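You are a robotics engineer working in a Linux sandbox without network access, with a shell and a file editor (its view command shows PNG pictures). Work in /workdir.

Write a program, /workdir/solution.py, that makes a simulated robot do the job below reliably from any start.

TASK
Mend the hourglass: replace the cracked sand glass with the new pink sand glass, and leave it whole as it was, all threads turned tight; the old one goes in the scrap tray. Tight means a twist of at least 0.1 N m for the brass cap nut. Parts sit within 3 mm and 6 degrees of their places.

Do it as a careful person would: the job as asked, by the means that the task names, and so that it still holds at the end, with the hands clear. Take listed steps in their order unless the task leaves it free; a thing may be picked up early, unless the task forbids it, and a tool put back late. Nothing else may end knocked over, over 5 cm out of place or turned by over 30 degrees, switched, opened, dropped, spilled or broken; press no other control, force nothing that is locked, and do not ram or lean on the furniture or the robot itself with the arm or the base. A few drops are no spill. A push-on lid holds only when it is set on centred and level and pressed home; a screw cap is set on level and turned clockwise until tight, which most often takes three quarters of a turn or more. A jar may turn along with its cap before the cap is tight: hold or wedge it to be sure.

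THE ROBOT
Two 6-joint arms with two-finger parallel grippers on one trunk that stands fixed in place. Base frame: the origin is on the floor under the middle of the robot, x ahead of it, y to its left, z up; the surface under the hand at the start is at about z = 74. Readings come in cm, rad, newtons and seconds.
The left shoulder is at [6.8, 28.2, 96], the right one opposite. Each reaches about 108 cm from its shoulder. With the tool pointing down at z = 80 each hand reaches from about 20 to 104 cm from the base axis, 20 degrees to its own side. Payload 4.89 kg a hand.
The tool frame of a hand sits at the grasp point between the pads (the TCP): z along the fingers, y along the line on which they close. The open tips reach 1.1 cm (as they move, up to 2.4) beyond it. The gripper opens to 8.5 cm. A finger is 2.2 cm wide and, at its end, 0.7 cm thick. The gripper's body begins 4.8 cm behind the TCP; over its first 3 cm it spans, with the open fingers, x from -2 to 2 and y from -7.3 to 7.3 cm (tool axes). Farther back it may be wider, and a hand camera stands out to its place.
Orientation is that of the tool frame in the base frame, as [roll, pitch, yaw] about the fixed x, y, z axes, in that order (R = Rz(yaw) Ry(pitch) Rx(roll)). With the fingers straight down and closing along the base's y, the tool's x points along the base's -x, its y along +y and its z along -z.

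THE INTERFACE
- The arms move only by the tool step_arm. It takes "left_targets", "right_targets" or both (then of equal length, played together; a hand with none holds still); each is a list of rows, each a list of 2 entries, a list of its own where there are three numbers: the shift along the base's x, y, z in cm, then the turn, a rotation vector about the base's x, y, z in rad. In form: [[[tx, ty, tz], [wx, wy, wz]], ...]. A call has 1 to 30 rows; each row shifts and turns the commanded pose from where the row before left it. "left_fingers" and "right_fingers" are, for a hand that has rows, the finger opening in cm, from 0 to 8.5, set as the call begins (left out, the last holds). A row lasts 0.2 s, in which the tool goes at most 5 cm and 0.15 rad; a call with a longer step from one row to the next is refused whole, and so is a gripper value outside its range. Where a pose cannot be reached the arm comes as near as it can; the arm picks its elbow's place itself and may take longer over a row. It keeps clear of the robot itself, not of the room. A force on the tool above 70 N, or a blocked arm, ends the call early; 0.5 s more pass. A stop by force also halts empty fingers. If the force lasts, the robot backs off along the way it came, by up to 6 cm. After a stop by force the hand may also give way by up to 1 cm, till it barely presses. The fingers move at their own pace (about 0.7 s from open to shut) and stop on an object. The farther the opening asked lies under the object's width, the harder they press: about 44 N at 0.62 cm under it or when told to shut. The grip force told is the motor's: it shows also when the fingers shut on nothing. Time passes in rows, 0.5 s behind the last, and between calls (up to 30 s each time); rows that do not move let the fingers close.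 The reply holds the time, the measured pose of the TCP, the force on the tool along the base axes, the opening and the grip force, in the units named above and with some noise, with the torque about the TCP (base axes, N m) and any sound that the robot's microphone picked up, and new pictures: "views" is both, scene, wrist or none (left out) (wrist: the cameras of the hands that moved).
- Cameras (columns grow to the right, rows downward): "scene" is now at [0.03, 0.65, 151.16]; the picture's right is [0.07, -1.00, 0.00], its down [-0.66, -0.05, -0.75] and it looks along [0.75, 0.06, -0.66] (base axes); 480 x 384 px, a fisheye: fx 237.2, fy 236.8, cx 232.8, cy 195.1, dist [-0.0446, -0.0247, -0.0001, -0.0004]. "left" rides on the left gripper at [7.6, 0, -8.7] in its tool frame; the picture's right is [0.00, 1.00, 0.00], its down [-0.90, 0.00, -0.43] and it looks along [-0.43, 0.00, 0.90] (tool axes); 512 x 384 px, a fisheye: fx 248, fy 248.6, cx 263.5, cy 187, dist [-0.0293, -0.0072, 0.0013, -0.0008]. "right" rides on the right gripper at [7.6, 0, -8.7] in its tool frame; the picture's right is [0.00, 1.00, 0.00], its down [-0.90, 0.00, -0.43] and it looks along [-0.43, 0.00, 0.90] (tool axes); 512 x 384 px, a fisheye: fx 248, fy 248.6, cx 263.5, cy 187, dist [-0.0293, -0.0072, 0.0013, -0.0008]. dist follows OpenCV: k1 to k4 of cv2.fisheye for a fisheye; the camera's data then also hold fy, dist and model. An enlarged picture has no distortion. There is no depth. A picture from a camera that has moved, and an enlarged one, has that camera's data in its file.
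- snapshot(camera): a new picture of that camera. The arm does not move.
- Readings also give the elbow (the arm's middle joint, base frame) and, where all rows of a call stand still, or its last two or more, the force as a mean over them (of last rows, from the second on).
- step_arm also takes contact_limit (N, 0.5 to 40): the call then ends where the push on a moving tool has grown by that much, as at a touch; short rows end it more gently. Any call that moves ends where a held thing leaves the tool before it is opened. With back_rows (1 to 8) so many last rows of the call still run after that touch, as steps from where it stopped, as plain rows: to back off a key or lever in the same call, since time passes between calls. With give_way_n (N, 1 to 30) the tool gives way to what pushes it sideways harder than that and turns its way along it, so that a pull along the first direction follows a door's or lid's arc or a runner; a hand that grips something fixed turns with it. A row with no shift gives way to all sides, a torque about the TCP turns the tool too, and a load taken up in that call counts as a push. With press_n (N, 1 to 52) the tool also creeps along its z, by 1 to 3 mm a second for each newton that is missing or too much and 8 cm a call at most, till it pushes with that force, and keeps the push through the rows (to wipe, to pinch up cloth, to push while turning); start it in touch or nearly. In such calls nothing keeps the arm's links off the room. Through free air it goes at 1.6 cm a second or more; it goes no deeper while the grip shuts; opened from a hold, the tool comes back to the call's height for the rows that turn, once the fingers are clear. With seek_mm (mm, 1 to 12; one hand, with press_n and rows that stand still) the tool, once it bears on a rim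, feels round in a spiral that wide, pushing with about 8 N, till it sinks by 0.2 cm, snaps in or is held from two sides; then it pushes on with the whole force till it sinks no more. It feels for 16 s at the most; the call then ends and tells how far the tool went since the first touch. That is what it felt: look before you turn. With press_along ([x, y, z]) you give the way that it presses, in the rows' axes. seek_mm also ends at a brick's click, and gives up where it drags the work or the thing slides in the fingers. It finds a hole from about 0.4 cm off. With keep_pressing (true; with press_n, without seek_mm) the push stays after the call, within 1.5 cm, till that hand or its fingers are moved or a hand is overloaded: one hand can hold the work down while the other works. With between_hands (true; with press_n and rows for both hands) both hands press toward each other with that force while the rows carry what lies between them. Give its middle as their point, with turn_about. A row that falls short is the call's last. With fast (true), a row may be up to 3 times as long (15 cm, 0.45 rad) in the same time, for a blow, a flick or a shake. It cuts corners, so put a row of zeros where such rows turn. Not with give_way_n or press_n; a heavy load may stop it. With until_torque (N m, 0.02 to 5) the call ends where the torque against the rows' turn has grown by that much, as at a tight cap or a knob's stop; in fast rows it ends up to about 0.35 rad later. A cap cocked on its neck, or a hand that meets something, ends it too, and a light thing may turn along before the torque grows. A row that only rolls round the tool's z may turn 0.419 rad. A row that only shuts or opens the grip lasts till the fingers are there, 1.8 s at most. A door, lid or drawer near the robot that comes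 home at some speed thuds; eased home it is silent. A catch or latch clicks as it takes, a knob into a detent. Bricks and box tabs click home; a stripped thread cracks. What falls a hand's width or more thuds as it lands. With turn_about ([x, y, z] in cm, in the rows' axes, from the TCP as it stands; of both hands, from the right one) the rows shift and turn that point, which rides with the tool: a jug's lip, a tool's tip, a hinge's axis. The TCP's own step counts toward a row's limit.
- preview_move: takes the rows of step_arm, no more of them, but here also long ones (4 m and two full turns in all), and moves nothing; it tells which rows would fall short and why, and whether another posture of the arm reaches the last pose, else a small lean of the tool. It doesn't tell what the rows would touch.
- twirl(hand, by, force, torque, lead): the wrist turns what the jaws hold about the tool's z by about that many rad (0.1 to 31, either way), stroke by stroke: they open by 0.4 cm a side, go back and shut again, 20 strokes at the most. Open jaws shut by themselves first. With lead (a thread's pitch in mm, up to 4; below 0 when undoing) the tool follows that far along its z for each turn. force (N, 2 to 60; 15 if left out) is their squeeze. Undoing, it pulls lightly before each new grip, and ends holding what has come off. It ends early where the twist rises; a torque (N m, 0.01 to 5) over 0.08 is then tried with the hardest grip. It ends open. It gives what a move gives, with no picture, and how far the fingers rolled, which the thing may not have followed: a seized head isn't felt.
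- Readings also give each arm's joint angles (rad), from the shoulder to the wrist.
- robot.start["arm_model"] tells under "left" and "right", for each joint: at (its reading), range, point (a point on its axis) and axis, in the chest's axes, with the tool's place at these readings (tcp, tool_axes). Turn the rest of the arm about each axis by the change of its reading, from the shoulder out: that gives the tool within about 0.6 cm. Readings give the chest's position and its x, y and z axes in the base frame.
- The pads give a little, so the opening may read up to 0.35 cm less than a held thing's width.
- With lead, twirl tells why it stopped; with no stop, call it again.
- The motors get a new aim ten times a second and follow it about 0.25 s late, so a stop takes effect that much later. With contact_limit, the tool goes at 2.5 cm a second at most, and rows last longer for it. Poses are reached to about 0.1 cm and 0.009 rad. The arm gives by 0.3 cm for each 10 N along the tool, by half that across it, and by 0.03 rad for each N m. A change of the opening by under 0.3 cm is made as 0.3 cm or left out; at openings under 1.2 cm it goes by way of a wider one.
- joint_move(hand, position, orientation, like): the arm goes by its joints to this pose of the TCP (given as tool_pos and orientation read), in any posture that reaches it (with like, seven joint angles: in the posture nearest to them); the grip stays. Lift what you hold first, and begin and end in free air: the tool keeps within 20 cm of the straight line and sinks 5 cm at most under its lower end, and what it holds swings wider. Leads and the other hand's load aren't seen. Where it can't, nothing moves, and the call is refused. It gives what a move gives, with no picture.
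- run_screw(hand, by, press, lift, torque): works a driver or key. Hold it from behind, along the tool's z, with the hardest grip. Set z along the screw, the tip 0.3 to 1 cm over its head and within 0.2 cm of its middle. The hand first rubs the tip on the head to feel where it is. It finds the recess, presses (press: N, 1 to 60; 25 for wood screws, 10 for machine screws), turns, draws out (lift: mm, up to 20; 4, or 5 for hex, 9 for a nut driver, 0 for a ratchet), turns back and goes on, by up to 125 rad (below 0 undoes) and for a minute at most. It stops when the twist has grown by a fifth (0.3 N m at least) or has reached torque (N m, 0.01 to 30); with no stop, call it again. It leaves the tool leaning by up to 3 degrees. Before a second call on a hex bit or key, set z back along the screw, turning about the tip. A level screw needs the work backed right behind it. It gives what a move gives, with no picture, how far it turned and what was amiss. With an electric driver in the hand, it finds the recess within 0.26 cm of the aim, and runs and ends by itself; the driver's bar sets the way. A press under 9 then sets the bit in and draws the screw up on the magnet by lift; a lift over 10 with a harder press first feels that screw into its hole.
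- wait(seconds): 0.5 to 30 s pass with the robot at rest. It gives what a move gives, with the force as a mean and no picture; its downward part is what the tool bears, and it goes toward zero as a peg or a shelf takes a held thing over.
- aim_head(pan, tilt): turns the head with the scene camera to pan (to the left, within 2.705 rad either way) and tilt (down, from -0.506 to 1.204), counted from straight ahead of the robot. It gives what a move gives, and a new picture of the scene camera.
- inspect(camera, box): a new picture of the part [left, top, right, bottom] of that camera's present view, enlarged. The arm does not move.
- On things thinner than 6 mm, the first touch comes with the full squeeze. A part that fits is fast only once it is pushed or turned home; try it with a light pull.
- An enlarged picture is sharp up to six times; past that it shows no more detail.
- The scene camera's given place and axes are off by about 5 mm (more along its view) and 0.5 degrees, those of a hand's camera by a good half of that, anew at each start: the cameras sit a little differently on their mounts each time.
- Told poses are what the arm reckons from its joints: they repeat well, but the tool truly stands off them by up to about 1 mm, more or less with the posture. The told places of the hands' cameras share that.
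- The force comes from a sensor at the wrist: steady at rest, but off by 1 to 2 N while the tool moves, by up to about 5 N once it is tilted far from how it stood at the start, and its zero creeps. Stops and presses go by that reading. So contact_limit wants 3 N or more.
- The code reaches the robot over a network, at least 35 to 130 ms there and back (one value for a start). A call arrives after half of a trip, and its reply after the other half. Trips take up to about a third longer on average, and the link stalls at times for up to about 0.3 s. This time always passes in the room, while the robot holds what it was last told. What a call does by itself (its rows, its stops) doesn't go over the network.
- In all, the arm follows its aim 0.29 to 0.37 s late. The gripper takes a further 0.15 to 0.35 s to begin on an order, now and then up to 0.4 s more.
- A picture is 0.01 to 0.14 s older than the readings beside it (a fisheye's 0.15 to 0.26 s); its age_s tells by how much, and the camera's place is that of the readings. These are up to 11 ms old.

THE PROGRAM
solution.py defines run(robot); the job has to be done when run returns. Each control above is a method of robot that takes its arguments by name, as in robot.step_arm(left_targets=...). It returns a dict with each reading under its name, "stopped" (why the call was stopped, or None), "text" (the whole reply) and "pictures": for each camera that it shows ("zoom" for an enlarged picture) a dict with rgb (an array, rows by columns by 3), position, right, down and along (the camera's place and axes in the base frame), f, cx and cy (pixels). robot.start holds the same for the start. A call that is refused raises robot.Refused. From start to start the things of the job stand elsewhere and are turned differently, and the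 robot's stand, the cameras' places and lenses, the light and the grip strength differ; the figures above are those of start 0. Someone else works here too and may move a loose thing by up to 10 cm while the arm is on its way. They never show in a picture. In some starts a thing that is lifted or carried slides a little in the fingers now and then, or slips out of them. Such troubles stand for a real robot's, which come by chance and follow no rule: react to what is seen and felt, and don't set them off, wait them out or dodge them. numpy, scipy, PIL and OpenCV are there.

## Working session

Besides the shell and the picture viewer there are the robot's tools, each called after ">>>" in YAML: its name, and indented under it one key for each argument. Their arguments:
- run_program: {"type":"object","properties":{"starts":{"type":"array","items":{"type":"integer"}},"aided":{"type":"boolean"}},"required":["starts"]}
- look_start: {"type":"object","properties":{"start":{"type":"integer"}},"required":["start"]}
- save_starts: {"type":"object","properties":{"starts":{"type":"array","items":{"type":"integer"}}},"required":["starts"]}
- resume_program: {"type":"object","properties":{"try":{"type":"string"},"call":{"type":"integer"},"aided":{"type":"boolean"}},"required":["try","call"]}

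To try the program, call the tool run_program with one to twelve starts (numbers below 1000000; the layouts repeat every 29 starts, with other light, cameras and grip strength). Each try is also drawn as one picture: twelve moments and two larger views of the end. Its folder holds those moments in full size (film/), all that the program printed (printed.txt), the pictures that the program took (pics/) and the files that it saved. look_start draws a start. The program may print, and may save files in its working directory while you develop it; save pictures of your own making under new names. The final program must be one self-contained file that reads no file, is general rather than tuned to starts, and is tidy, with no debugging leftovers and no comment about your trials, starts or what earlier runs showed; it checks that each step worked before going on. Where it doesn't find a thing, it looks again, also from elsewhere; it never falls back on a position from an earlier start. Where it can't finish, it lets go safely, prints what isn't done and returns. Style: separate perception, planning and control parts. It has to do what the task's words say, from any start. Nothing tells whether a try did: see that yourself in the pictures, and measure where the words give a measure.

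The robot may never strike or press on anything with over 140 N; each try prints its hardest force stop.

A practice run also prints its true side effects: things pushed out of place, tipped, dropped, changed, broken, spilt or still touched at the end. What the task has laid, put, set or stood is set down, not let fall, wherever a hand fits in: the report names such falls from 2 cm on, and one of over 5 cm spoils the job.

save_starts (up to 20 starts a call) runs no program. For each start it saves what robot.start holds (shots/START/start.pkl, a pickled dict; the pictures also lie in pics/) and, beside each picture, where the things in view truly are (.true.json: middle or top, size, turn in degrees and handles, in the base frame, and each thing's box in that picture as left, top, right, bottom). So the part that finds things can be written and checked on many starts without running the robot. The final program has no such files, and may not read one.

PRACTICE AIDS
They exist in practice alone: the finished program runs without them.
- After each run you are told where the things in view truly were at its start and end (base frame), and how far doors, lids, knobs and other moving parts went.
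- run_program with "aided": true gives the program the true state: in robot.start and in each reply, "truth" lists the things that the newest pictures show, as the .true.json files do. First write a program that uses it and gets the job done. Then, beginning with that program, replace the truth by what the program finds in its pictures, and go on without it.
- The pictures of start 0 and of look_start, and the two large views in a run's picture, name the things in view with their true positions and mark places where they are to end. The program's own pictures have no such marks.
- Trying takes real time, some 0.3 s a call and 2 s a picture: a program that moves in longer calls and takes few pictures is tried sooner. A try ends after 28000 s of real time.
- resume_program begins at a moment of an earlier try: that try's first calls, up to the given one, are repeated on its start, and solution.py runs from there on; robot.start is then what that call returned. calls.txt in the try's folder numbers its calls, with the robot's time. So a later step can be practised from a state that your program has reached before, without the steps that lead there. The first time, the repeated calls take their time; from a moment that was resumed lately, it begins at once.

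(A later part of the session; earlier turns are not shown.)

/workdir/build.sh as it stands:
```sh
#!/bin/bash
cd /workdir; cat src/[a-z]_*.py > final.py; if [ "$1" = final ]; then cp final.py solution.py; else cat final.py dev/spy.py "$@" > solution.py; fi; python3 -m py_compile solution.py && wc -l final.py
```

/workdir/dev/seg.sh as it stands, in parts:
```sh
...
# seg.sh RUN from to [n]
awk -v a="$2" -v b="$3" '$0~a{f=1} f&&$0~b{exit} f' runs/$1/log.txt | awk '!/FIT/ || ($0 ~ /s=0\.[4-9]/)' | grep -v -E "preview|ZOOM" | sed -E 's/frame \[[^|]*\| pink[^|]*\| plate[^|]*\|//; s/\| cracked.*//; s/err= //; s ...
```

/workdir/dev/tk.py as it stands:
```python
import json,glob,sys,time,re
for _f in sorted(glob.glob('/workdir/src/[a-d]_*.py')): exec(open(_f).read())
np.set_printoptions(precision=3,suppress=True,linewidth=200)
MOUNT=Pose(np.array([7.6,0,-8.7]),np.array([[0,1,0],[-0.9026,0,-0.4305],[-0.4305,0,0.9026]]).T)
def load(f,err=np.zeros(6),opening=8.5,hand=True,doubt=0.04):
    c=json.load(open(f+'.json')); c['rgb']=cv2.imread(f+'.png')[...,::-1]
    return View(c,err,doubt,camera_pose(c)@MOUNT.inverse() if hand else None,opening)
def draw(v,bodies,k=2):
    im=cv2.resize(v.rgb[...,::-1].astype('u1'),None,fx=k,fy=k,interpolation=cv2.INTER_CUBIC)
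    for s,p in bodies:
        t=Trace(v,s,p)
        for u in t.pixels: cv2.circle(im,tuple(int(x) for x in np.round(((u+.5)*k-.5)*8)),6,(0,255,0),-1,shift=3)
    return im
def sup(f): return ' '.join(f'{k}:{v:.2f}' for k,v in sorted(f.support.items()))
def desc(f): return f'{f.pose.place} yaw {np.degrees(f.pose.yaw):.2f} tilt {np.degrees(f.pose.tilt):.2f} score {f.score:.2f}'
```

```bash
cd /workdir && sed -n 596,850p runs/051_start116/log.txt | awk '!/FIT/ || ($0 ~ /FIT glass/ && $0 ~ /s=0\.[4-9]/)' | grep -v -E "preview|ZOOM" | sed -E 's/frame \[[^|]*\| //; s/\| plate.*//; s/err= //; s/ Mz=[-0-9.]*//; s/stopped in row/row/' | cut -c1-175 | head -90
```

```text
   HOLD pink glass shift [ 0.02 -0.01 -0.  ] turn [-0.07 -0.14  0.15] at [ 0.01 -0.06  1.12]
[412] put_new_glass_in.insert.go l t=729.0 p=[63.15, 6.3, 103.39] tilt=[ 159. -254.] q6=-0.66 F=[-1.0, -0.7, -0.7] w=4.72 g=15.4  
[413] put_new_glass_in.insert.go l t=735.8 p=[63.15, 6.3, 88.69] tilt=[ 161. -248.] q6=-0.653 F=[-0.5, -0.8, -0.5] w=4.68 g=14.2  
[414] put_new_glass_in.insert.go l t=736.8 p=[63.15, 6.32, 88.19] tilt=[ 159. -248.] q6=-0.653 F=[-0.8, -1.0, -0.7] w=4.68 g=15.3  
[415] insert.lower.go l t=738.6 p=[63.16, 6.28, 87.86] tilt=[ 160. -247.] q6=-0.651 F=[-1.0, -0.3, 0.9] w=4.68 g=14.8 STOP row 6 (left hand): the force on the tool changed by 
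[416] insert.lower.go l t=739.9 p=[63.16, 6.28, 87.86] tilt=[ 161. -248.] q6=-0.651 F=[-0.5, -0.6, 1.3] w=4.68 g=14.7 STOP row 4 (left hand): the force on the tool changed by 
[417] insert.rise.go l t=746.7 p=[63.15, 6.33, 102.85] tilt=[ 161. -248.] q6=-0.653 F=[-0.2, -1.0, -1.4] w=4.68 g=15.0  
[418] insert.rise.go l t=747.6 p=[63.16, 6.35, 103.36] tilt=[ 161. -248.] q6=-0.653 F=[-0.3, -1.6, -1.2] w=4.68 g=15.2  
[419] travel.cross.go l t=748.6 p=[63.16, 6.35, 103.36] tilt=[ 161. -248.] q6=-0.653 F=[-0.5, -1.5, -1.3] w=4.68 g=15.2  
   T pink [63.4, 6.3, 98.5] -131.0 3 
   T pink [63.4, 6.3, 98.5] -131.0 3 
   FIT glass [63.79  6.46 91.95] yaw -39.6 tilt 3.5 d=[ 0.53  0.4  -0.25] s=0.42 w=4.68 glass:0.44 sand:0.39
   FIT glass [63.79  6.46 91.96] yaw -38.1 tilt 3.5 d=[ 0.93 -0.17 -0.28] s=0.41 w=4.68 glass:0.42 sand:0.39
   FIT glass [63.81  6.4  91.86] yaw -39.6 tilt 3.3 d=[0.55 0.34 0.25] s=0.41 w=4.68 glass:0.41 sand:0.39
   HOLD pink glass shift [0.16 0.01 0.19] turn [-3.48 -0.48  1.09] at [ 0.17 -0.05  1.31]
TB insert < put_new_glass_in < st
PRINT Trouble in 'put the pink glass in': the pink glass has slid in the fingers.
== STEP put the pink glass in 748.6
   T pink [63.4, 6.3, 98.5] -131.0 3 
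   FIT glass [63.8   6.47 91.95] yaw -39.5 tilt 3.6 d=[ 0.    0.03 -0.04] s=0.42 w=4.68 glass:0.43 sand:0.39
   FIT glass [63.8   6.47 91.95] yaw -39.5 tilt 3.6 d=[ 0.    0.03 -0.04] s=0.42 w=4.68 glass:0.43 sand:0.40
   FIT glass [63.8   6.47 91.95] yaw -39.5 tilt 3.6 d=[ 0.    0.03 -0.04] s=0.42 w=4.68 glass:0.43 sand:0.40
   HOLD pink glass shift [0. 0. 0.] turn [-0.06  0.03 -0.02] at [ 0.17 -0.05  1.31]
[424] travel.cross.go l t=766.5 p=[60.79, 25.27, 103.54] tilt=[ 250. -148.] q6=-0.274 F=[-0.1, 0.1, -1.0] w=4.68 g=14.8  
[425] set_down.travel.go l t=772.1 p=[60.75, 25.06, 91.53] tilt=[ 257. -156.] q6=-0.265 F=[-0.4, 0.3, -0.1] w=4.68 g=15.0  
[426] set_down.travel.go l t=774.8 p=[60.87, 25.23, 86.65] tilt=[ 258. -151.] q6=-0.276 F=[-0.2, -0.1, -0.3] w=4.68 g=14.9  
   T pink [61.0, 25.1, 81.7] -93.0 0 
   FIT glass [61.1  25.08 75.21] yaw -1.6 tilt 0.3 d=[ 0.04  0.02 -0.06] s=0.43 w=4.68 glass:0.47 sand:0.37
   FIT glass [61.1  25.08 75.21] yaw -1.6 tilt 0.3 d=[ 0.04  0.02 -0.06] s=0.43 w=4.68 glass:0.47 sand:0.37
   FIT glass [61.1  25.08 75.21] yaw -1.6 tilt 0.3 d=[ 0.04  0.02 -0.06] s=0.43 w=4.68 glass:0.47 sand:0.37
   FIT glass [61.09 25.09 75.22] yaw -1.9 tilt 0.3 d=[ 0.71 -0.19 -0.08] s=0.43 w=4.68 glass:0.46 sand:0.38
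   HOLD pink glass shift [-0.03  0.    0.02] turn [-0.09  0.12 -0.01] at [ 0.15 -0.05  1.33]
[429] park.set_down.go l t=778.3 p=[60.79, 25.27, 86.17] tilt=[ 258. -158.] q6=-0.278 F=[-0.3, 0.4, -0.9] w=4.68 g=14.3  
[430] set_down.lower.go l t=780.9 p=[60.84, 25.23, 85.44] tilt=[ 258. -151.] q6=-0.276 F=[-0.6, 0.3, 1.3] w=4.68 g=15.0 STOP row 10 (left hand): the force on the tool changed 
[431] set_down.let_go.set_fingers l t=782.2 p=[60.85, 25.23, 85.44] tilt=[ 258. -151.] q6=-0.276 F=[-0.3, 0.3, 0.7] w=5.92 g=0.0  
[432] set_down.let_go.go l t=784.6 p=[60.8, 25.22, 92.46] tilt=[ 258. -151.] q6=-0.276 F=[-0.4, -0.1, -0.1] w=5.92 g=0.0  
   T pink [61.0, 25.1, 80.5] -93.0 0 
   FIT glass [61.03 25.06 73.99] yaw -1.6 tilt 0.0 d=[-0.02 -0.02 -0.01] s=0.40 w=5.92 glass:0.45 sand:0.30
   FIT glass [61.03 25.06 73.99] yaw -1.6 tilt 0.0 d=[ 0.03 -0.01 -0.01] s=0.40 w=5.92 glass:0.44 sand:0.30
   FIT glass [61.09 25.04 73.85] yaw -1.6 tilt 0.4 d=[ 0.09 -0.03 -0.15] s=0.43 w=5.92 glass:0.53 sand:0.25
[436] travel.cross.go l t=790.1 p=[60.72, 25.16, 92.12] tilt=[288. -91.] q6=-0.258 F=[-0.7, -0.1, 0.9] w=5.92 g=0.0  
   T pink [61.0, 25.1, 80.5] -93.0 0 
   FIT glass [61.01 25.04 73.99] yaw -1.5 tilt 0.0 d=[-0.01 -0.01 -0.01] s=0.41 w=5.92 glass:0.45 sand:0.34
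   FIT glass [61.01 25.05 73.99] yaw -1.6 tilt 0.0 d=[ 0.04  0.02 -0.01] s=0.41 w=5.92 glass:0.44 sand:0.34
   FIT glass [61.07 25.04 73.93] yaw -1.6 tilt 0.3 d=[ 0.09  0.01 -0.07] s=0.44 w=5.92 glass:0.51 sand:0.30
[440] pick_up.take.go l t=796.2 p=[60.69, 25.09, 89.57] tilt=[287. -89.] q6=-0.257 F=[0.3, -0.1, -0.1] w=5.92 g=0.1  
[441] pick_up.take.go l t=798.8 p=[60.68, 25.19, 85.2] tilt=[287. -89.] q6=-0.258 F=[-0.5, 0.1, 0.8] w=5.92 g=0.0  
[442] take.close_on.set_fingers l t=800.3 p=[60.68, 25.18, 85.21] tilt=[289. -83.] q6=-0.258 F=[-0.8, 0.2, 0.9] w=4.72 g=17.8  
[443] pick_up.rise.go l t=802.1 p=[60.7, 25.18, 86.83] tilt=[289. -82.] q6=-0.258 F=[0.0, 0.7, -1.2] w=4.72 g=17.4  
   T pink [61.0, 25.1, 82.2] -93.0 0 
   FIT glass [61.02 25.04 75.57] yaw -1.4 tilt 0.4 d=[-0.03 -0.06 -0.05] s=0.44 w=4.72 glass:0.46 sand:0.39
   FIT glass [61.02 25.04 75.58] yaw -1.4 tilt 0.3 d=[-0.03 -0.06 -0.04] s=0.44 w=4.72 glass:0.46 sand:0.39
   FIT glass [61.02 25.04 75.58] yaw -1.4 tilt 0.4 d=[-0.03 -0.06 -0.04] s=0.44 w=4.72 glass:0.46 sand:0.39
   FIT glass [61.01 25.04 75.58] yaw -1.5 tilt 0.4 d=[ 0.64 -0.27 -0.06] s=0.44 w=4.72 glass:0.45 sand:0.40
   HOLD pink glass shift [-0.06 -0.02  0.01] turn [ 0.01  0.14 -0.09] at [-0.06 -0.06  1.19]
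[446] travel.cross.go l t=807.0 p=[60.69, 25.18, 102.44] tilt=[289. -82.] q6=-0.258 F=[0.0, 0.3, -1.0] w=4.72 g=17.0  
[447] travel.cross.go l t=809.7 p=[62.96, 6.39, 103.45] tilt=[ 167. -250.] q6=-0.661 F=[0.3, -0.4, -1.0] w=4.72 g=17.2  
   T pink [63.1, 6.1, 98.8] -131.0 1 
   T pink [63.1, 6.1, 98.8] -131.0 1 
   FIT glass [63.11  6.01 92.19] yaw -40.2 tilt 0.4 d=[ 0.03  0.02 -0.03] s=0.42 w=4.72 glass:0.42 sand:0.43
   FIT glass [63.11  6.01 92.19] yaw -40.2 tilt 0.4 d=[ 0.03  0.02 -0.03] s=0.42 w=4.72 glass:0.42 sand:0.43
   FIT glass [63.11  6.01 92.19] yaw -40.2 tilt 0.4 d=[ 0.03  0.02 -0.03] s=0.42 w=4.72 glass:0.41 sand:0.43
   HOLD pink glass shift [ 0.06 -0.01 -0.04] turn [ 0.04 -0.36  0.1 ] at [-0.01 -0.07  1.16]
[451] put_new_glass_in.insert.go l t=813.7 p=[63.14, 6.38, 103.39] tilt=[ 177. -240.] q6=-0.651 F=[-0.8, -0.4, -1.1] w=4.72 g=17.6  
[452] put_new_glass_in.insert.go l t=820.4 p=[63.14, 6.32, 88.72] tilt=[ 172. -246.] q6=-0.651 F=[-1.1, -0.8, -0.5] w=4.68 g=17.2  
[453] put_new_glass_in.insert.go l t=821.4 p=[63.16, 6.31, 88.22] tilt=[ 172. -246.] q6=-0.651 F=[-0.8, -0.5, -0.6] w=4.68 g=17.1  
[454] insert.settle.go l t=822.3 p=[63.05, 6.34, 88.27] tilt=[ 171. -247.] q6=-0.651 F=[0.0, -0.6, -0.1] w=4.68 g=17.6  
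[455] insert.settle.go l t=823.3 p=[63.07, 6.45, 88.23] tilt=[ 164. -245.] q6=-0.653 F=[-0.7, -0.8, -0.8] w=4.68 g=17.4  
[456] insert.settle.go l t=824.3 p=[63.05, 6.26, 88.37] tilt=[ 172. -238.] q6=-0.648 F=[-0.2, -0.4, -0.7] w=4.68 g=17.1  
[457] insert.lower.go l t=826.3 p=[63.1, 6.24, 87.86] tilt=[ 172. -238.] q6=-0.648 F=[-0.2, -0.8, 1.4] w=4.68 g=17.5 STOP row 7 (left hand): the force on the tool changed by a
[458] insert.lower.go l t=827.6 p=[63.11, 6.23, 87.86] tilt=[ 172. -238.] q6=-0.648 F=[-0.1, -1.0, 1.8] w=4.68 g=17.1 STOP row 4 (left hand): the force on the tool changed by 
[459] insert.rise.go l t=834.4 p=[63.08, 6.24, 102.54] tilt=[ 172. -238.] q6=-0.648 F=[-0.6, -0.6, -1.1] w=4.68 g=17.2  
[460] insert.rise.go l t=835.5 p=[63.06, 6.23, 103.52] tilt=[ 173. -237.] q6=-0.648 F=[-0.3, -0.5, -1.3] w=4.68 g=17.2  
[461] travel.cross.go l t=836.5 p=[63.09, 6.36, 103.36] tilt=[ 171. -246.] q6=-0.651 F=[-0.5, -0.9, -0.5] w=4.68 g=16.5  
   T pink [63.0, 6.0, 98.5] -130.0 4 
   T pink [63.0, 6.0, 98.5] -130.0 4 
   FIT glass [62.77  5.68 91.92] yaw -39.6 tilt 3.4 d=[-0.46 -0.33 -0.24] s=0.48 w=4.68 glass:0.48 sand:0.47
   HOLD pink glass shift [ 0.13 -0.03  0.18] turn [ 3.13 -0.31 -1.07] at [ 0.12 -0.1   1.34]
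[465] put_new_glass_in.insert.go l t=850.7 p=[63.06, 6.33, 103.61] tilt=[ 209. -210.] q6=-0.654 F=[-0.9, -0.1, -0.7] w=4.68 g=17.3  
[466] put_new_glass_in.insert.go l t=857.5 p=[63.15, 6.24, 88.97] tilt=[ 211. -208.] q6=-0.644 F=[-1.1, -0.6, -0.3] w=4.68 g=17.6  
[467] put_new_glass_in.insert.go l t=858.4 p=[63.14, 6.23, 88.45] tilt=[ 211. -208.] q6=-0.644 F=[-0.8, -0.5, -0.5] w=4.68 g=17.3  
[468] insert.settle.go l t=859.4 p=[63.05, 6.35, 88.48] tilt=[ 211. -208.] q6=-0.646 F=[-0.3, -0.5, -0.8] w=4.68 g=16.7  
[469] insert.settle.go l t=860.3 p=[63.08, 6.24, 88.5] tilt=[ 211. -208.] q6=-0.644 F=[-0.7, -0.4, -0.8] w=4.68 g=16.9  
[470] insert.lower.go l t=863.6 p=[63.09, 6.23, 87.24] tilt=[ 214. -210.] q6=-0.649 F=[-0.9, -0.6, 0.8] w=4.68 g=17.3 STOP row 13 (left hand): the force on the tool changed by
[471] put_new_glass_in.let_go.set_fingers l t=864.9 p=[63.09, 6.23, 87.24] tilt=[ 214. -210.] q6=-0.649 F=[-1.0, -0.6, 0.8] w=5.92 g=0.0  
[472] put_new_glass_in.let_go.go l t=867.9 p=[63.06, 6.26, 97.22] tilt=[ 214. -210.] q6=-0.649 F=[-0.6, -0.3, 0.4] w=5.92 g=0.1  
[474] travel.cross.go l t=869.5 p=[63.27, 5.99, 98.07] tilt=[1. 1.] q6=-0.201 F=[-0.1, -0.3, -0.4] w=8.53 g=0.1  
   T pink [63.2, 6.0, 82.3] -131.0 0 
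[477] travel.cross.go l t=871.8 p=[63.25, 5.97, 99.02] tilt=[1. 1.] q6=-0.201 F=[0.4, 0.5, -0.5] w=8.53 g=0.0  
[478] travel.cross.go l t=873.6 p=[60.18, 6.01, 99.79] tilt=[4. 2.] q6=0.382 F=[-0.2, 0.0, -0.6] w=8.53 g=0.0  
```

```bash
sleep 540; cat /tmp/c0.txt /tmp/c1.txt
```

```text
048_start109 bring the hourg [ 0.06 -0.16  1.5 ] z=74.68 off=[-0.  0. -0.] 86s
048_start109 bring the hourg [-0.12 -0.73 -1.5 ] z=74.68 off=[-0.  0.  0.] 64s
048_start109 bring the hourg [-0.05 -0.17  0.46] z=74.68 off=[0. 0. 0.] 24s
048_start109 check the right [0.54 0.34 1.5 ] z=73.98 off=[-0.001 -0.    -0.   ] 82s
048_start109 check the right [-0.1   0.23 -1.5 ] z=73.98 off=[-0.    -0.001  0.   ] 75s
048_start109 check the right [-0.33 -0.31  0.91] z=73.98 off=[ 0. -0. -0.] 47s
048_start112 bring the hourg [ 0.08 -0.17  1.5 ] z=74.70 off=[-0. -0. -0.] 97s
048_start112 bring the hourg [ 0.29 -0.09 -1.5 ] z=74.70 off=[-0.  0. -0.] 80s
051_start119 bring the hourg [0.1  0.25 1.5 ] z=74.70 off=[-0.  0. -0.] 52s
051_start119 bring the hourg [ 0.1  -0.39 -1.5 ] z=74.70 off=[-0.  0.  0.] 71s
051_start119 bring the hourg [-0.2  -0.11  0.17] z=74.70 off=[-0.  0. -0.] 27s
051_start119 check the right [0.27 0.13 1.5 ] z=74.00 off=[-0.    -0.    -0.001] 69s
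051_start119 check the right [-0.16  0.17 -1.5 ] z=74.00 off=[-0. -0. -0.] 72s
051_start119 check the right [ 0.13 -0.03 -0.91] z=74.00 off=[-0. -0. -0.] 44s
051_start116 bring the hourg [0.11 0.09 1.5 ] z=74.70 off=[-0.  0. -0.] 64s
051_start116 bring the hourg [ 0.01  0.16 -1.5 ] z=74.70 off=[-0. -0.  0.] 73s
051_start116 bring the hourg [ 0.16 -0.14  0.41] z=74.70 off=[-0.  0. -0.] 27s
```

```bash
cd /workdir && cat src/a_geometry.py src/b_shapes.py; cat /tmp/c0.txt /tmp/c1.txt | grep -c . ; grep FAIL /tmp/c0.txt /tmp/c1.txt
```

```text
"""Mends the hourglass: swaps its cracked sand glass for the pink one.

Lengths are in cm, angles in rad, places in the robot's base frame.
"""
from dataclasses import dataclass, field, replace
from functools import lru_cache
from itertools import product

import cv2
import numpy as np
from scipy.spatial.transform import Rotation

UP = np.array([0.0, 0.0, 1.0])
TURN = 2 * np.pi


class Trouble(Exception):
    """A step did not work."""


def turned(vector):
    return Rotation.from_rotvec(vector).as_matrix()


def turn_between(start, end):
    return Rotation.from_matrix(end @ start.T).as_rotvec()


def aligning(vector, goal):
    """The least turn that takes one unit vector to another."""
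    axis = np.cross(vector, goal)
    return turned(axis * np.arctan2(np.linalg.norm(axis), vector @ goal) / max(np.linalg.norm(axis), 1e-9))


def angle_between(vector, other):
    return np.arctan2(np.linalg.norm(np.cross(vector, other)), np.dot(vector, other))


def heading(angle):
    return np.array([np.cos(angle), np.sin(angle), 0.0])


def bearing(vector):
    return np.arctan2(vector[1], vector[0])


def wrapped(angle, period=TURN):
    return (angle + period / 2) % period - period / 2


def span(vector):
    """Length of the level part of a vector."""
    return np.hypot(vector[0], vector[1])


def at_height(point, z):
    return np.array([point[0], point[1], z])


def circle(centre, radius, count=12):
    return np.array([centre + radius * heading(k * TURN / count) for k in range(count)])


@dataclass
class Pose:
    """Place and axes (columns) of a body."""
    place: np.ndarray
    axes: np.ndarray = field(default_factory=lambda: np.eye(3))

    @staticmethod
    def upright(place, yaw=0.0):
        return Pose(np.array(place, float), turned(UP * yaw))

    @property
    def yaw(self):
        return bearing(self.axes[:, 0])

    @property
    def tilt(self):
        return angle_between(self.axes[:, 2], UP)

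    def out(self, points):
        return np.asarray(points) @ self.axes.T + self.place

    def into(self, points):
        return (np.asarray(points) - self.place) @ self.axes

    def __matmul__(self, other):
        return Pose(self.out(other.place), self.axes @ other.axes)

    def inverse(self):
        return Pose(-self.place @ self.axes, self.axes.T)

    def shifted(self, shift):
        return Pose(self.place + shift, self.axes)

    def nudged(self, change):
        """Shifted by change[:3] and turned about its own place by change[3:]."""
        return Pose(self.place + change[:3], turned(change[3:]) @ self.axes)


# ---------------------------------------------------------------------------
# Perception: shapes of the parts
# ---------------------------------------------------------------------------

POST_CIRCLE = 4.7
POSTS = [POST_CIRCLE * heading(k * TURN / 3) for k in range(3)]
GLASS_SEAT = 1.8        # heights over the foot of the frame
SHOULDER = 15.0
PLATE_TOP = 16.2
STUD_TOP = 17.0
KNOB_HEIGHT = 1.6       # over the top of the plate
NUT_HEIGHT = 2.0
GLASS_HEIGHT = 13.04
PITCH = 0.1
THREAD = 0.6            # a nut starts on its thread this high over its seat
BOARD_THICKNESS = 0.7
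TRAY_SIZE = np.array([12.0, 18.0])
TRAY_FLOOR, TRAY_RIM = 0.4, 3.0


class Lathe:
    """A solid of revolution, given by its profile of (radius, height) from the bottom up."""

    def __init__(self, name, profile, at=(0, 0, 0), creases=(), opaque=True, spacing=0.12):
        self.name, self.at = name, np.array(at, float)
        self.creases, self.opaque, self.spacing = creases, opaque, spacing
        self.profile = np.array([(0, profile[0][1]), *profile, (0, profile[-1][1])], float)
        step = np.diff(self.profile, axis=0)
        self.normals = np.c_[step[:, 1], -step[:, 0]] / np.linalg.norm(step, axis=1)[:, None]

    def moved(self, name, shift):
        return Lathe(name, self.profile[1:-1], self.at + shift, self.creases, self.opaque, self.spacing)

    def holds(self, points):
        local = points - self.at
        radii, heights = self.profile[1:-1].T
        radius = np.interp(local[..., 2], heights, radii, left=0, right=0)
        return np.hypot(local[..., 0], local[..., 1]) < radius - 0.03

    def edges(self, eye):
        """Points and tangents of the outline and the creases as seen from the eye."""
        eye = eye - self.at
        away, side = max(span(eye), 1e-6), bearing(eye)
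        radial, vertical = self.normals.T
        lead = vertical * (eye[2] - self.profile[:-1, 1]) - radial * self.profile[:-1, 0]
        points, tangents = [np.zeros((0, 3))], [np.zeros((0, 3))]
        for k in range(1, len(self.profile) - 1):
            radius, height = self.profile[k]
            angle = np.linspace(0, TURN, max(20, int(TURN * radius / self.spacing)), endpoint=False)
            below, above = (lead[j] + radial[j] * away * np.cos(angle - side) > 0 for j in (k - 1, k))
            convex = radial[k - 1] * vertical[k] > vertical[k - 1] * radial[k]
            angle = angle[(convex & (below != above)) | ((k - 1 in self.creases) & below & above)]
            points.append(np.c_[radius * np.cos(angle), radius * np.sin(angle), height + 0 * angle])
            tangents.append(np.c_[-np.sin(angle), np.cos(angle), 0 * angle])
        for k in np.flatnonzero(np.abs(lead) < np.abs(radial) * away):
            step = self.profile[k + 1] - self.profile[k]
            count = int(np.linalg.norm(step) / self.spacing)
            line = self.profile[k] + step * (np.arange(count)[:, None] + 0.5) / max(count, 1)
            for sign in (1, -1):
                plane = np.array([heading(side + sign * np.arccos(-lead[k] / (radial[k] * away))), UP])
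                points.append(line @ plane)
                tangents.append(np.tile(step @ plane / np.linalg.norm(step), (count, 1)))
        return np.vstack(points) + self.at, np.vstack(tangents)


def nut_shape():
    """A cap nut; its origin is the middle of its open end."""
    return [Lathe("nut", [(0.8, 0), (0.8, 0.62), (1.05, 0.63), (1.05, 1.72), (0.8, NUT_HEIGHT)],
                  creases=(4,), spacing=0.08)]


def plate_shape(loose=True):
    """The end plate; its origin is the middle of its top face."""
    shape = [Lathe("plate", [(5.74, -1.2), (5.98, -0.8), (5.98, -0.25), (5.83, 0)], spacing=0.2),
             Lathe("knob", [(0.8, 0), (1.04, 0.34), (1.04, 1.24), (0.83, KNOB_HEIGHT)], creases=(3,))]
    if loose:
        shape.append(Lathe("ring", [(2.6, -1.9), (2.6, -1.2)], creases=(0,), spacing=0.15))
        shape += [Lathe(f"hole{k}", [(0.39, -0.01), (0.39, 0)], post, creases=(1,), opaque=False, spacing=0.07)
                  for k, post in enumerate(POSTS)]
    return shape


def glass_shape(pink):
    """A sand glass; its origin is the middle of the end that holds the sand."""
    half = [(1.78, 0), (1.9, 0.12), (1.92, 0.72), (2.31, 1.52), (2.43, 2.5), (2.29, 3.72), (1.45, 5.08), (0.58, 6.0)]
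    profile = half + [(0.35, GLASS_HEIGHT / 2)] + [(radius, GLASS_HEIGHT - z) for radius, z in half[::-1]]
    radius, level = (2.27, 2.93) if pink else (1.98, 1.16)
    return [Lathe("glass", profile, opaque=False, spacing=0.15),
            Lathe("sand", [(radius, level - 0.01), (radius, level)], creases=(1,), opaque=False)]


def stud_shape(height):
    """The threaded end of a post, so far as it stands out over the origin."""
    return [Lathe("stud", [(0.285, 0), (0.285, height - 0.14), (0.2, height - 0.02)], creases=(2,), spacing=0.05)]


def frame_shape(plate=False, nuts=()):
    """The frame with the parts that are on it; its origin is the middle of its foot."""
    shape = [Lathe("base", [(5.7, 0), (5.98, 0.22), (5.98, 1.05), (5.5, GLASS_SEAT)], spacing=0.35)]
    bare = PLATE_TOP if plate else SHOULDER
    for k, post in enumerate(POSTS):
        shape.append(Lathe(f"post{k}", [(0.44, GLASS_SEAT), (0.44, 14.1)], post, spacing=0.5))
        shape.append(Lathe(f"shoulder{k}", [(0.44, 14.1), (0.635, 14.5), (0.635, SHOULDER)], post, spacing=0.1))
        shape.append(nut_shape()[0].moved(f"nut{k}", post + UP * PLATE_TOP) if k in nuts else
                     stud_shape(STUD_TOP - bare)[0].moved(f"stud{k}", post + UP * bare))
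    if plate:
        shape += [lathe.moved(lathe.name, UP * PLATE_TOP) for lathe in plate_shape(loose=False)]
    return shape
17
```

```bash
cd /workdir && sleep 200; cat /tmp/c0.txt /tmp/c1.txt | tail -n +9 | cut -c1-100; pkill -f cal1.py; ./build.sh final; awk 'length>120' solution.py | wc -l; grep -n -i -E "open\(|pickle|debug|truth|trial|start [0-9]" solution.py; cp -r src src_v52
```

```text
048_start112 bring the hourg [0.09 0.03 0.48] z=74.70 off=[-0.  0. -0.] 42s
048_start112 check the right [-0.1  -0.24  1.5 ] z=74.00 off=[-0. -0.  0.] 105s
048_start112 check the right [ 0.14 -0.03 -1.5 ] z=74.00 off=[-0.001  0.     0.   ] 78s
051_start119 bring the hourg [0.1  0.25 1.5 ] z=74.70 off=[-0.  0. -0.] 52s
051_start119 bring the hourg [ 0.1  -0.39 -1.5 ] z=74.70 off=[-0.  0.  0.] 71s
051_start119 bring the hourg [-0.2  -0.11  0.17] z=74.70 off=[-0.  0. -0.] 27s
051_start119 check the right [0.27 0.13 1.5 ] z=74.00 off=[-0.    -0.    -0.001] 69s
051_start119 check the right [-0.16  0.17 -1.5 ] z=74.00 off=[-0. -0. -0.] 72s
051_start119 check the right [ 0.13 -0.03 -0.91] z=74.00 off=[-0. -0. -0.] 44s
051_start116 bring the hourg [0.11 0.09 1.5 ] z=74.70 off=[-0.  0. -0.] 64s
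051_start116 bring the hourg [ 0.01  0.16 -1.5 ] z=74.70 off=[-0. -0.  0.] 73s
051_start116 bring the hourg [ 0.16 -0.14  0.41] z=74.70 off=[-0.  0. -0.] 27s
051_start116 check the right [-0.22 -0.05  1.5 ] z=74.00 off=[-0. -0.  0.] 108s
051_start116 check the right [-0.14  0.18 -1.5 ] z=74.00 off=[-0.001 -0.     0.   ] 72s
051_start116 check the right [-0.01  0.1  -0.08] z=74.00 off=[0. 0. 0.] 35s
1878 final.py
0
```

>>> run_program:
  starts: [128,129,130,131,132,133,134,135,136,137,138,139]

```text
start 128: the program ran to its end; ended at 1508 s after 871 calls; force stops 0; side effects: none; picture: runs/052_start128/film.png
truly, at the start (base frame, cm): hourglass frame middle [82.5, -1.7, 83.2], turned -88.0 degrees; pink sand glass middle [87.9, 11.6, 81.2], turned -88.0 degrees; hourglass end plate middle [82.5, -1.7, 90.7], turned -88.0 degrees; brass cap nut middle [87.2, -1.5, 91.9], turned -88.0 degrees; brass cap nut middle [80.0, 2.3, 91.9], turned -88.0 degrees; brass cap nut middle [80.3, -5.8, 91.9], turned -88.0 degrees; cracked sand glass middle [82.5, -1.7, 83.0], turned -88.0 degrees; scrap tray top [86.3, -21.5, 75.1], turned -88.0 degrees
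truly, at the end (base frame, cm): hourglass frame middle [82.5, -1.6, 83.2], turned -87.0 degrees; pink sand glass middle [82.5, -1.7, 83.0], turned -125.0 degrees; hourglass end plate middle [82.5, -1.6, 90.7], turned -88.0 degrees; brass cap nut middle [87.2, -1.4, 91.9], turned 140.0 degrees; brass cap nut middle [80.0, 2.3, 91.9], turned 139.0 degrees; brass cap nut middle [80.4, -5.8, 91.9], turned 159.0 degrees; cracked sand glass middle [84.9, -22.2, 81.6], turned -135.0 degrees; scrap tray top [86.3, -21.5, 75.1], turned -88.0 degrees
Trouble in 'put the end plate on': the fingers missed the end plate.
The hourglass is mended.

start 129: the program ran to its end; ended at 1436 s after 836 calls; force stops 0; side effects: none; picture: runs/052_start129/film.png
truly, at the start (base frame, cm): hourglass frame middle [80.7, 5.6, 83.2], turned -90.0 degrees; pink sand glass middle [86.7, 18.6, 81.2], turned -90.0 degrees; hourglass end plate middle [80.7, 5.6, 90.7], turned -90.0 degrees; brass cap nut middle [78.3, 9.7, 91.9], turned -90.0 degrees; brass cap nut middle [78.3, 1.5, 91.9], turned -90.0 degrees; cracked sand glass middle [80.7, 5.6, 83.0], turned -90.0 degrees; scrap tray top [83.7, -14.4, 75.1], turned -90.0 degrees
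truly, at the end (base frame, cm): hourglass frame middle [80.8, 5.5, 83.2], turned -90.0 degrees; pink sand glass middle [80.9, 5.5, 83.0], turned -133.0 degrees; hourglass end plate middle [80.8, 5.4, 90.7], turned -89.0 degrees; brass cap nut middle [85.5, 5.5, 91.9], turned 151.0 degrees; brass cap nut middle [78.5, 9.5, 91.9], turned 146.0 degrees; brass cap nut middle [78.5, 1.4, 91.9], turned 161.0 degrees; cracked sand glass middle [81.2, -15.0, 81.6], turned -131.0 degrees; scrap tray top [83.7, -14.4, 75.1], turned -90.0 degrees
The hourglass is mended.

start 130: the program ran to its end; ended at 1663 s after 849 calls; force stops 0; side effects: none; picture: runs/052_start130/film.png
truly, at the start (base frame, cm): hourglass frame middle [82.5, 9.9, 83.2], turned -87.0 degrees; pink sand glass middle [87.9, 23.2, 81.2], turned -87.0 degrees; hourglass end plate middle [82.5, 9.9, 90.7], turned -87.0 degrees; brass cap nut middle [80.0, 13.9, 91.9], turned -87.0 degrees; brass cap nut middle [80.3, 5.7, 91.9], turned -87.0 degrees; cracked sand glass middle [82.5, 9.9, 83.0], turned -87.0 degrees; scrap tray top [86.4, -9.9, 75.1], turned -87.0 degrees; blue work board middle [85.5, 10.0, 74.3], turned -87.0 degrees
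truly, at the end (base frame, cm): hourglass frame middle [82.6, 9.9, 83.2], turned -89.0 degrees; pink sand glass middle [82.6, 10.0, 83.0], turned -134.0 degrees; hourglass end plate middle [82.7, 10.0, 90.7], turned -89.0 degrees; brass cap nut middle [87.3, 10.0, 91.9], turned 154.0 degrees; brass cap nut middle [80.2, 13.9, 91.9], turned 147.0 degrees; brass cap nut middle [80.3, 5.8, 91.9], turned 150.0 degrees; cracked sand glass middle [85.0, -10.6, 81.6], turned -122.0 degrees; scrap tray top [86.4, -9.9, 75.1], turned -87.0 degrees
Trouble in 'put the end plate on': the fingers missed the end plate.
The hourglass is mended.

start 131: the program ran to its end; ended at 1573 s after 886 calls; force stops 0; side effects: none; picture: runs/052_start131/film.png
truly, at the start (base frame, cm): hourglass frame middle [82.2, 5.9, 83.2], turned -90.0 degrees; pink sand glass middle [88.2, 18.9, 81.2], turned -90.0 degrees; hourglass end plate middle [82.2, 5.9, 90.7], turned -90.0 degrees; brass cap nut middle [86.9, 5.9, 91.9], turned -90.0 degrees; brass cap nut middle [79.9, 9.9, 91.9], turned -90.0 degrees; brass cap nut middle [79.9, 1.8, 91.9], turned -90.0 degrees; cracked sand glass middle [82.2, 5.9, 83.0], turned -90.0 degrees; scrap tray top [85.2, -14.1, 75.1], turned -90.0 degrees; scrap tray middle [85.2, -14.1, 76.2], turned -90.0 degrees
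truly, at the end (base frame, cm): hourglass frame middle [82.3, 6.0, 83.2], turned -90.0 degrees; pink sand glass middle [82.3, 6.0, 83.0], turned -134.0 degrees; hourglass end plate middle [82.4, 6.1, 90.7], turned -90.0 degrees; brass cap nut middle [87.0, 6.0, 91.9], turned 160.0 degrees; brass cap nut middle [80.0, 10.1, 91.9], turned 158.0 degrees; brass cap nut middle [80.0, 1.9, 91.9], turned 166.0 degrees; cracked sand glass middle [83.6, -14.6, 81.6], turned -130.0 degrees; scrap tray top [85.2, -14.1, 75.1], turned -90.0 degrees
The hourglass is mended.

start 132: the program ran to its end; ended at 1615 s after 952 calls; force stops 0; side effects: none; picture: runs/052_start132/film.png
truly, at the start (base frame, cm): hourglass frame middle [81.7, 11.1, 83.2], turned -89.0 degrees; pink sand glass middle [87.5, 24.1, 81.2], turned -89.0 degrees; hourglass end plate middle [81.7, 11.1, 90.7], turned -89.0 degrees; brass cap nut middle [86.4, 11.1, 91.9], turned -89.0 degrees; brass cap nut middle [79.3, 15.1, 91.9], turned -89.0 degrees; brass cap nut middle [79.4, 7.0, 91.9], turned -89.0 degrees; cracked sand glass middle [81.7, 11.1, 83.0], turned -89.0 degrees; scrap tray top [84.9, -8.9, 75.1], turned -89.0 degrees
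truly, at the end (base frame, cm): hourglass frame middle [81.7, 11.1, 83.2], turned -89.0 degrees; pink sand glass middle [81.7, 11.2, 83.0], turned -137.0 degrees; hourglass end plate middle [81.8, 11.1, 90.7], turned -90.0 degrees; brass cap nut middle [86.4, 11.2, 91.9], turned 141.0 degrees; brass cap nut middle [79.3, 15.1, 91.9], turned 135.0 degrees; brass cap nut middle [79.4, 7.0, 91.9], turned -167.0 degrees; cracked sand glass middle [83.5, -9.4, 81.6], turned -128.0 degrees; scrap tray top [84.9, -8.9, 75.1], turned -89.0 degrees
The hourglass is mended.

start 133: the program ran to its end; ended at 1554 s after 893 calls; force stops 0; side effects: none; picture: runs/052_start133/film.png
truly, at the start (base frame, cm): hourglass frame middle [85.9, 9.6, 83.2], turned -91.0 degrees; pink sand glass middle [92.0, 22.6, 81.2], turned -91.0 degrees; hourglass end plate middle [85.9, 9.6, 90.7], turned -91.0 degrees; brass cap nut middle [90.6, 9.6, 91.9], turned -91.0 degrees; brass cap nut middle [83.6, 13.7, 91.9], turned -91.0 degrees; brass cap nut middle [83.5, 5.6, 91.9], turned -91.0 degrees; cracked sand glass middle [85.9, 9.6, 83.0], turned -91.0 degrees; scrap tray top [88.7, -10.4, 75.1], turned -91.0 degrees
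truly, at the end (base frame, cm): hourglass frame middle [86.0, 9.6, 83.2], turned -90.0 degrees; pink sand glass middle [85.9, 9.7, 83.0], turned -137.0 degrees; hourglass end plate middle [85.9, 9.7, 90.7], turned -90.0 degrees; brass cap nut middle [90.7, 9.6, 91.9], turned 157.0 degrees; brass cap nut middle [83.6, 13.7, 91.9], turned 151.0 degrees; brass cap nut middle [83.6, 5.6, 91.9], turned 162.0 degrees; cracked sand glass middle [87.1, -11.1, 81.6], turned -130.0 degrees; scrap tray top [88.7, -10.4, 75.1], turned -91.0 degrees
Trouble in 'put the end plate on': the fingers missed the end plate.
The hourglass is mended.

start 134: the program ran to its end; ended at 1541 s after 879 calls; force stops 0; side effects: none; picture: runs/052_start134/film.png
truly, at the start (base frame, cm): hourglass frame middle [80.5, -4.0, 83.2], turned -90.0 degrees; pink sand glass middle [86.5, 9.0, 81.2], turned -90.0 degrees; hourglass end plate middle [80.5, -4.0, 90.7], turned -90.0 degrees; brass cap nut middle [85.2, -4.0, 91.9], turned -90.0 degrees; brass cap nut middle [78.1, -8.1, 91.9], turned -90.0 degrees; cracked sand glass middle [80.5, -4.0, 83.0], turned -90.0 degrees; scrap tray top [83.5, -24.0, 75.1], turned -90.0 degrees
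truly, at the end (base frame, cm): hourglass frame middle [80.4, -4.1, 83.2], turned -90.0 degrees; pink sand glass middle [80.4, -4.1, 83.0], turned -128.0 degrees; hourglass end plate middle [80.5, -4.1, 90.7], turned -91.0 degrees; brass cap nut middle [85.1, -4.2, 91.9], turned 158.0 degrees; brass cap nut middle [78.1, -0.1, 91.9], turned 164.0 degrees; brass cap nut middle [78.1, -8.2, 91.9], turned 156.0 degrees; cracked sand glass middle [81.8, -24.5, 81.6], turned -136.0 degrees; scrap tray top [83.5, -24.0, 75.1], turned -90.0 degrees
The hourglass is mended.

start 135: the program ran to its end; ended at 1383 s after 845 calls; force stops 0; side effects: none; picture: runs/052_start135/film.png
truly, at the start (base frame, cm): hourglass frame middle [82.3, 5.9, 83.2], turned -94.0 degrees; pink sand glass middle [89.1, 18.5, 81.2], turned -94.0 degrees; hourglass end plate middle [82.3, 5.9, 90.7], turned -94.0 degrees; brass cap nut middle [87.0, 5.6, 91.9], turned -94.0 degrees; brass cap nut middle [80.2, 10.1, 91.9], turned -94.0 degrees; brass cap nut middle [79.7, 2.0, 91.9], turned -94.0 degrees; cracked sand glass middle [82.3, 5.9, 83.0], turned -94.0 degrees; scrap tray top [84.0, -14.3, 75.1], turned -94.0 degrees; scrap tray middle [84.0, -14.3, 76.2], turned -94.0 degrees
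truly, at the end (base frame, cm): hourglass frame middle [82.3, 5.9, 83.2], turned -93.0 degrees; pink sand glass middle [82.3, 5.9, 83.0], turned -140.0 degrees; hourglass end plate middle [82.3, 5.9, 90.7], turned -93.0 degrees; brass cap nut middle [87.0, 5.7, 91.9], turned 160.0 degrees; brass cap nut middle [80.2, 10.1, 91.9], turned 154.0 degrees; brass cap nut middle [79.8, 2.0, 91.9], turned 158.0 degrees; cracked sand glass middle [82.4, -14.7, 81.6], turned -131.0 degrees; scrap tray top [84.0, -14.3, 75.1], turned -94.0 degrees
The hourglass is mended.

start 136: the program ran to its end; ended at 1402 s after 849 calls; force stops 0; side effects: none; picture: runs/052_start136/film.png
truly, at the start (base frame, cm): hourglass frame middle [80.5, 6.0, 83.2], turned -90.0 degrees; pink sand glass middle [86.5, 19.0, 81.2], turned -90.0 degrees; hourglass end plate middle [80.5, 6.0, 90.7], turned -90.0 degrees; brass cap nut middle [78.1, 10.1, 91.9], turned -90.0 degrees; cracked sand glass middle [80.5, 6.0, 83.0], turned -90.0 degrees; scrap tray top [83.5, -14.0, 75.1], turned -90.0 degrees
truly, at the end (base frame, cm): hourglass frame middle [80.7, 5.9, 83.2], turned -90.0 degrees; pink sand glass middle [80.7, 5.8, 83.0], turned -134.0 degrees; hourglass end plate middle [80.6, 5.8, 90.7], turned -90.0 degrees; brass cap nut middle [85.4, 5.9, 91.9], turned 142.0 degrees; brass cap nut middle [78.3, 9.9, 91.9], turned 137.0 degrees; brass cap nut middle [78.3, 1.8, 91.9], turned 157.0 degrees; cracked sand glass middle [82.0, -14.7, 81.6], turned -130.0 degrees; scrap tray top [83.5, -14.0, 75.1], turned -90.0 degrees
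The hourglass is mended.

start 137: the program ran to its end; ended at 1622 s after 933 calls; force stops 0; side effects: none; picture: runs/052_start137/film.png
truly, at the start (base frame, cm): hourglass frame middle [86.7, 10.0, 83.2], turned -90.0 degrees; pink sand glass middle [92.7, 23.1, 81.2], turned -90.0 degrees; hourglass end plate middle [86.7, 10.0, 90.7], turned -90.0 degrees; brass cap nut middle [91.4, 10.1, 91.9], turned -90.0 degrees; brass cap nut middle [84.4, 14.1, 91.9], turned -90.0 degrees; brass cap nut middle [84.4, 6.0, 91.9], turned -90.0 degrees; cracked sand glass middle [86.7, 10.0, 83.0], turned -90.0 degrees; scrap tray top [89.8, -9.9, 75.1], turned -90.0 degrees
truly, at the end (base frame, cm): hourglass frame middle [86.8, 10.1, 83.2], turned -90.0 degrees; pink sand glass middle [86.8, 10.1, 83.0], turned -137.0 degrees; hourglass end plate middle [86.9, 10.1, 90.7], turned -90.0 degrees; brass cap nut middle [91.5, 10.1, 91.9], turned 172.0 degrees; brass cap nut middle [84.5, 14.1, 91.9], turned 161.0 degrees; brass cap nut middle [84.5, 6.0, 91.9], turned 172.0 degrees; cracked sand glass middle [88.1, -10.6, 81.6], turned -128.0 degrees; scrap tray top [89.8, -9.9, 75.1], turned -90.0 degrees
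The hourglass is mended.

start 138: the program ran to its end; ended at 1489 s after 878 calls; force stops 0; side effects: none; picture: runs/052_start138/film.png
truly, at the start (base frame, cm): hourglass frame middle [82.4, 9.7, 83.2], turned -89.0 degrees; pink sand glass middle [88.2, 22.8, 81.2], turned -89.0 degrees; hourglass end plate middle [82.3, 9.7, 90.7], turned -89.0 degrees; brass cap nut middle [87.1, 9.8, 91.9], turned -89.0 degrees; brass cap nut middle [79.9, 13.8, 91.9], turned -89.0 degrees; brass cap nut middle [80.1, 5.6, 91.9], turned -89.0 degrees; cracked sand glass middle [82.4, 9.7, 83.0], turned -89.0 degrees; scrap tray top [85.6, -10.2, 75.1], turned -89.0 degrees
truly, at the end (base frame, cm): hourglass frame middle [82.5, 9.6, 83.2], turned -89.0 degrees; pink sand glass middle [82.6, 9.6, 83.0], turned -134.0 degrees; hourglass end plate middle [82.6, 9.7, 90.7], turned -89.0 degrees; brass cap nut middle [87.2, 9.7, 91.9], turned 152.0 degrees; brass cap nut middle [80.1, 13.7, 91.9], turned 168.0 degrees; brass cap nut middle [80.3, 5.5, 91.9], turned -178.0 degrees; cracked sand glass middle [84.4, -10.8, 81.6], turned -125.0 degrees; scrap tray top [85.6, -10.2, 75.1], turned -89.0 degrees
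Trouble in 'put the end plate on': the end plate has left the fingers.
The hourglass is mended.

start 139: the program ran to its end; ended at 1429 s after 887 calls; force stops 0; side effects: none; picture: runs/052_start139/film.png
truly, at the start (base frame, cm): hourglass frame middle [87.1, 10.2, 83.2], turned -92.0 degrees; pink sand glass middle [93.6, 23.0, 81.2], turned -92.0 degrees; hourglass end plate middle [87.1, 10.2, 90.7], turned -92.0 degrees; brass cap nut middle [91.8, 10.0, 91.9], turned -92.0 degrees; brass cap nut middle [84.9, 14.4, 91.9], turned -92.0 degrees; cracked sand glass middle [87.1, 10.2, 83.0], turned -92.0 degrees; scrap tray top [89.3, -9.9, 75.1], turned -92.0 degrees
truly, at the end (base frame, cm): hourglass frame middle [87.1, 10.2, 83.2], turned -92.0 degrees; pink sand glass middle [87.2, 10.3, 83.0], turned -142.0 degrees; hourglass end plate middle [87.1, 10.2, 90.7], turned -93.0 degrees; brass cap nut middle [91.8, 10.0, 91.9], turned 155.0 degrees; brass cap nut middle [85.0, 14.4, 91.9], turned 162.0 degrees; brass cap nut middle [84.6, 6.2, 91.9], turned 174.0 degrees; cracked sand glass middle [87.7, -10.5, 81.6], turned -129.0 degrees; scrap tray top [89.3, -9.9, 75.1], turned -92.0 degrees
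The hourglass is mended.
```

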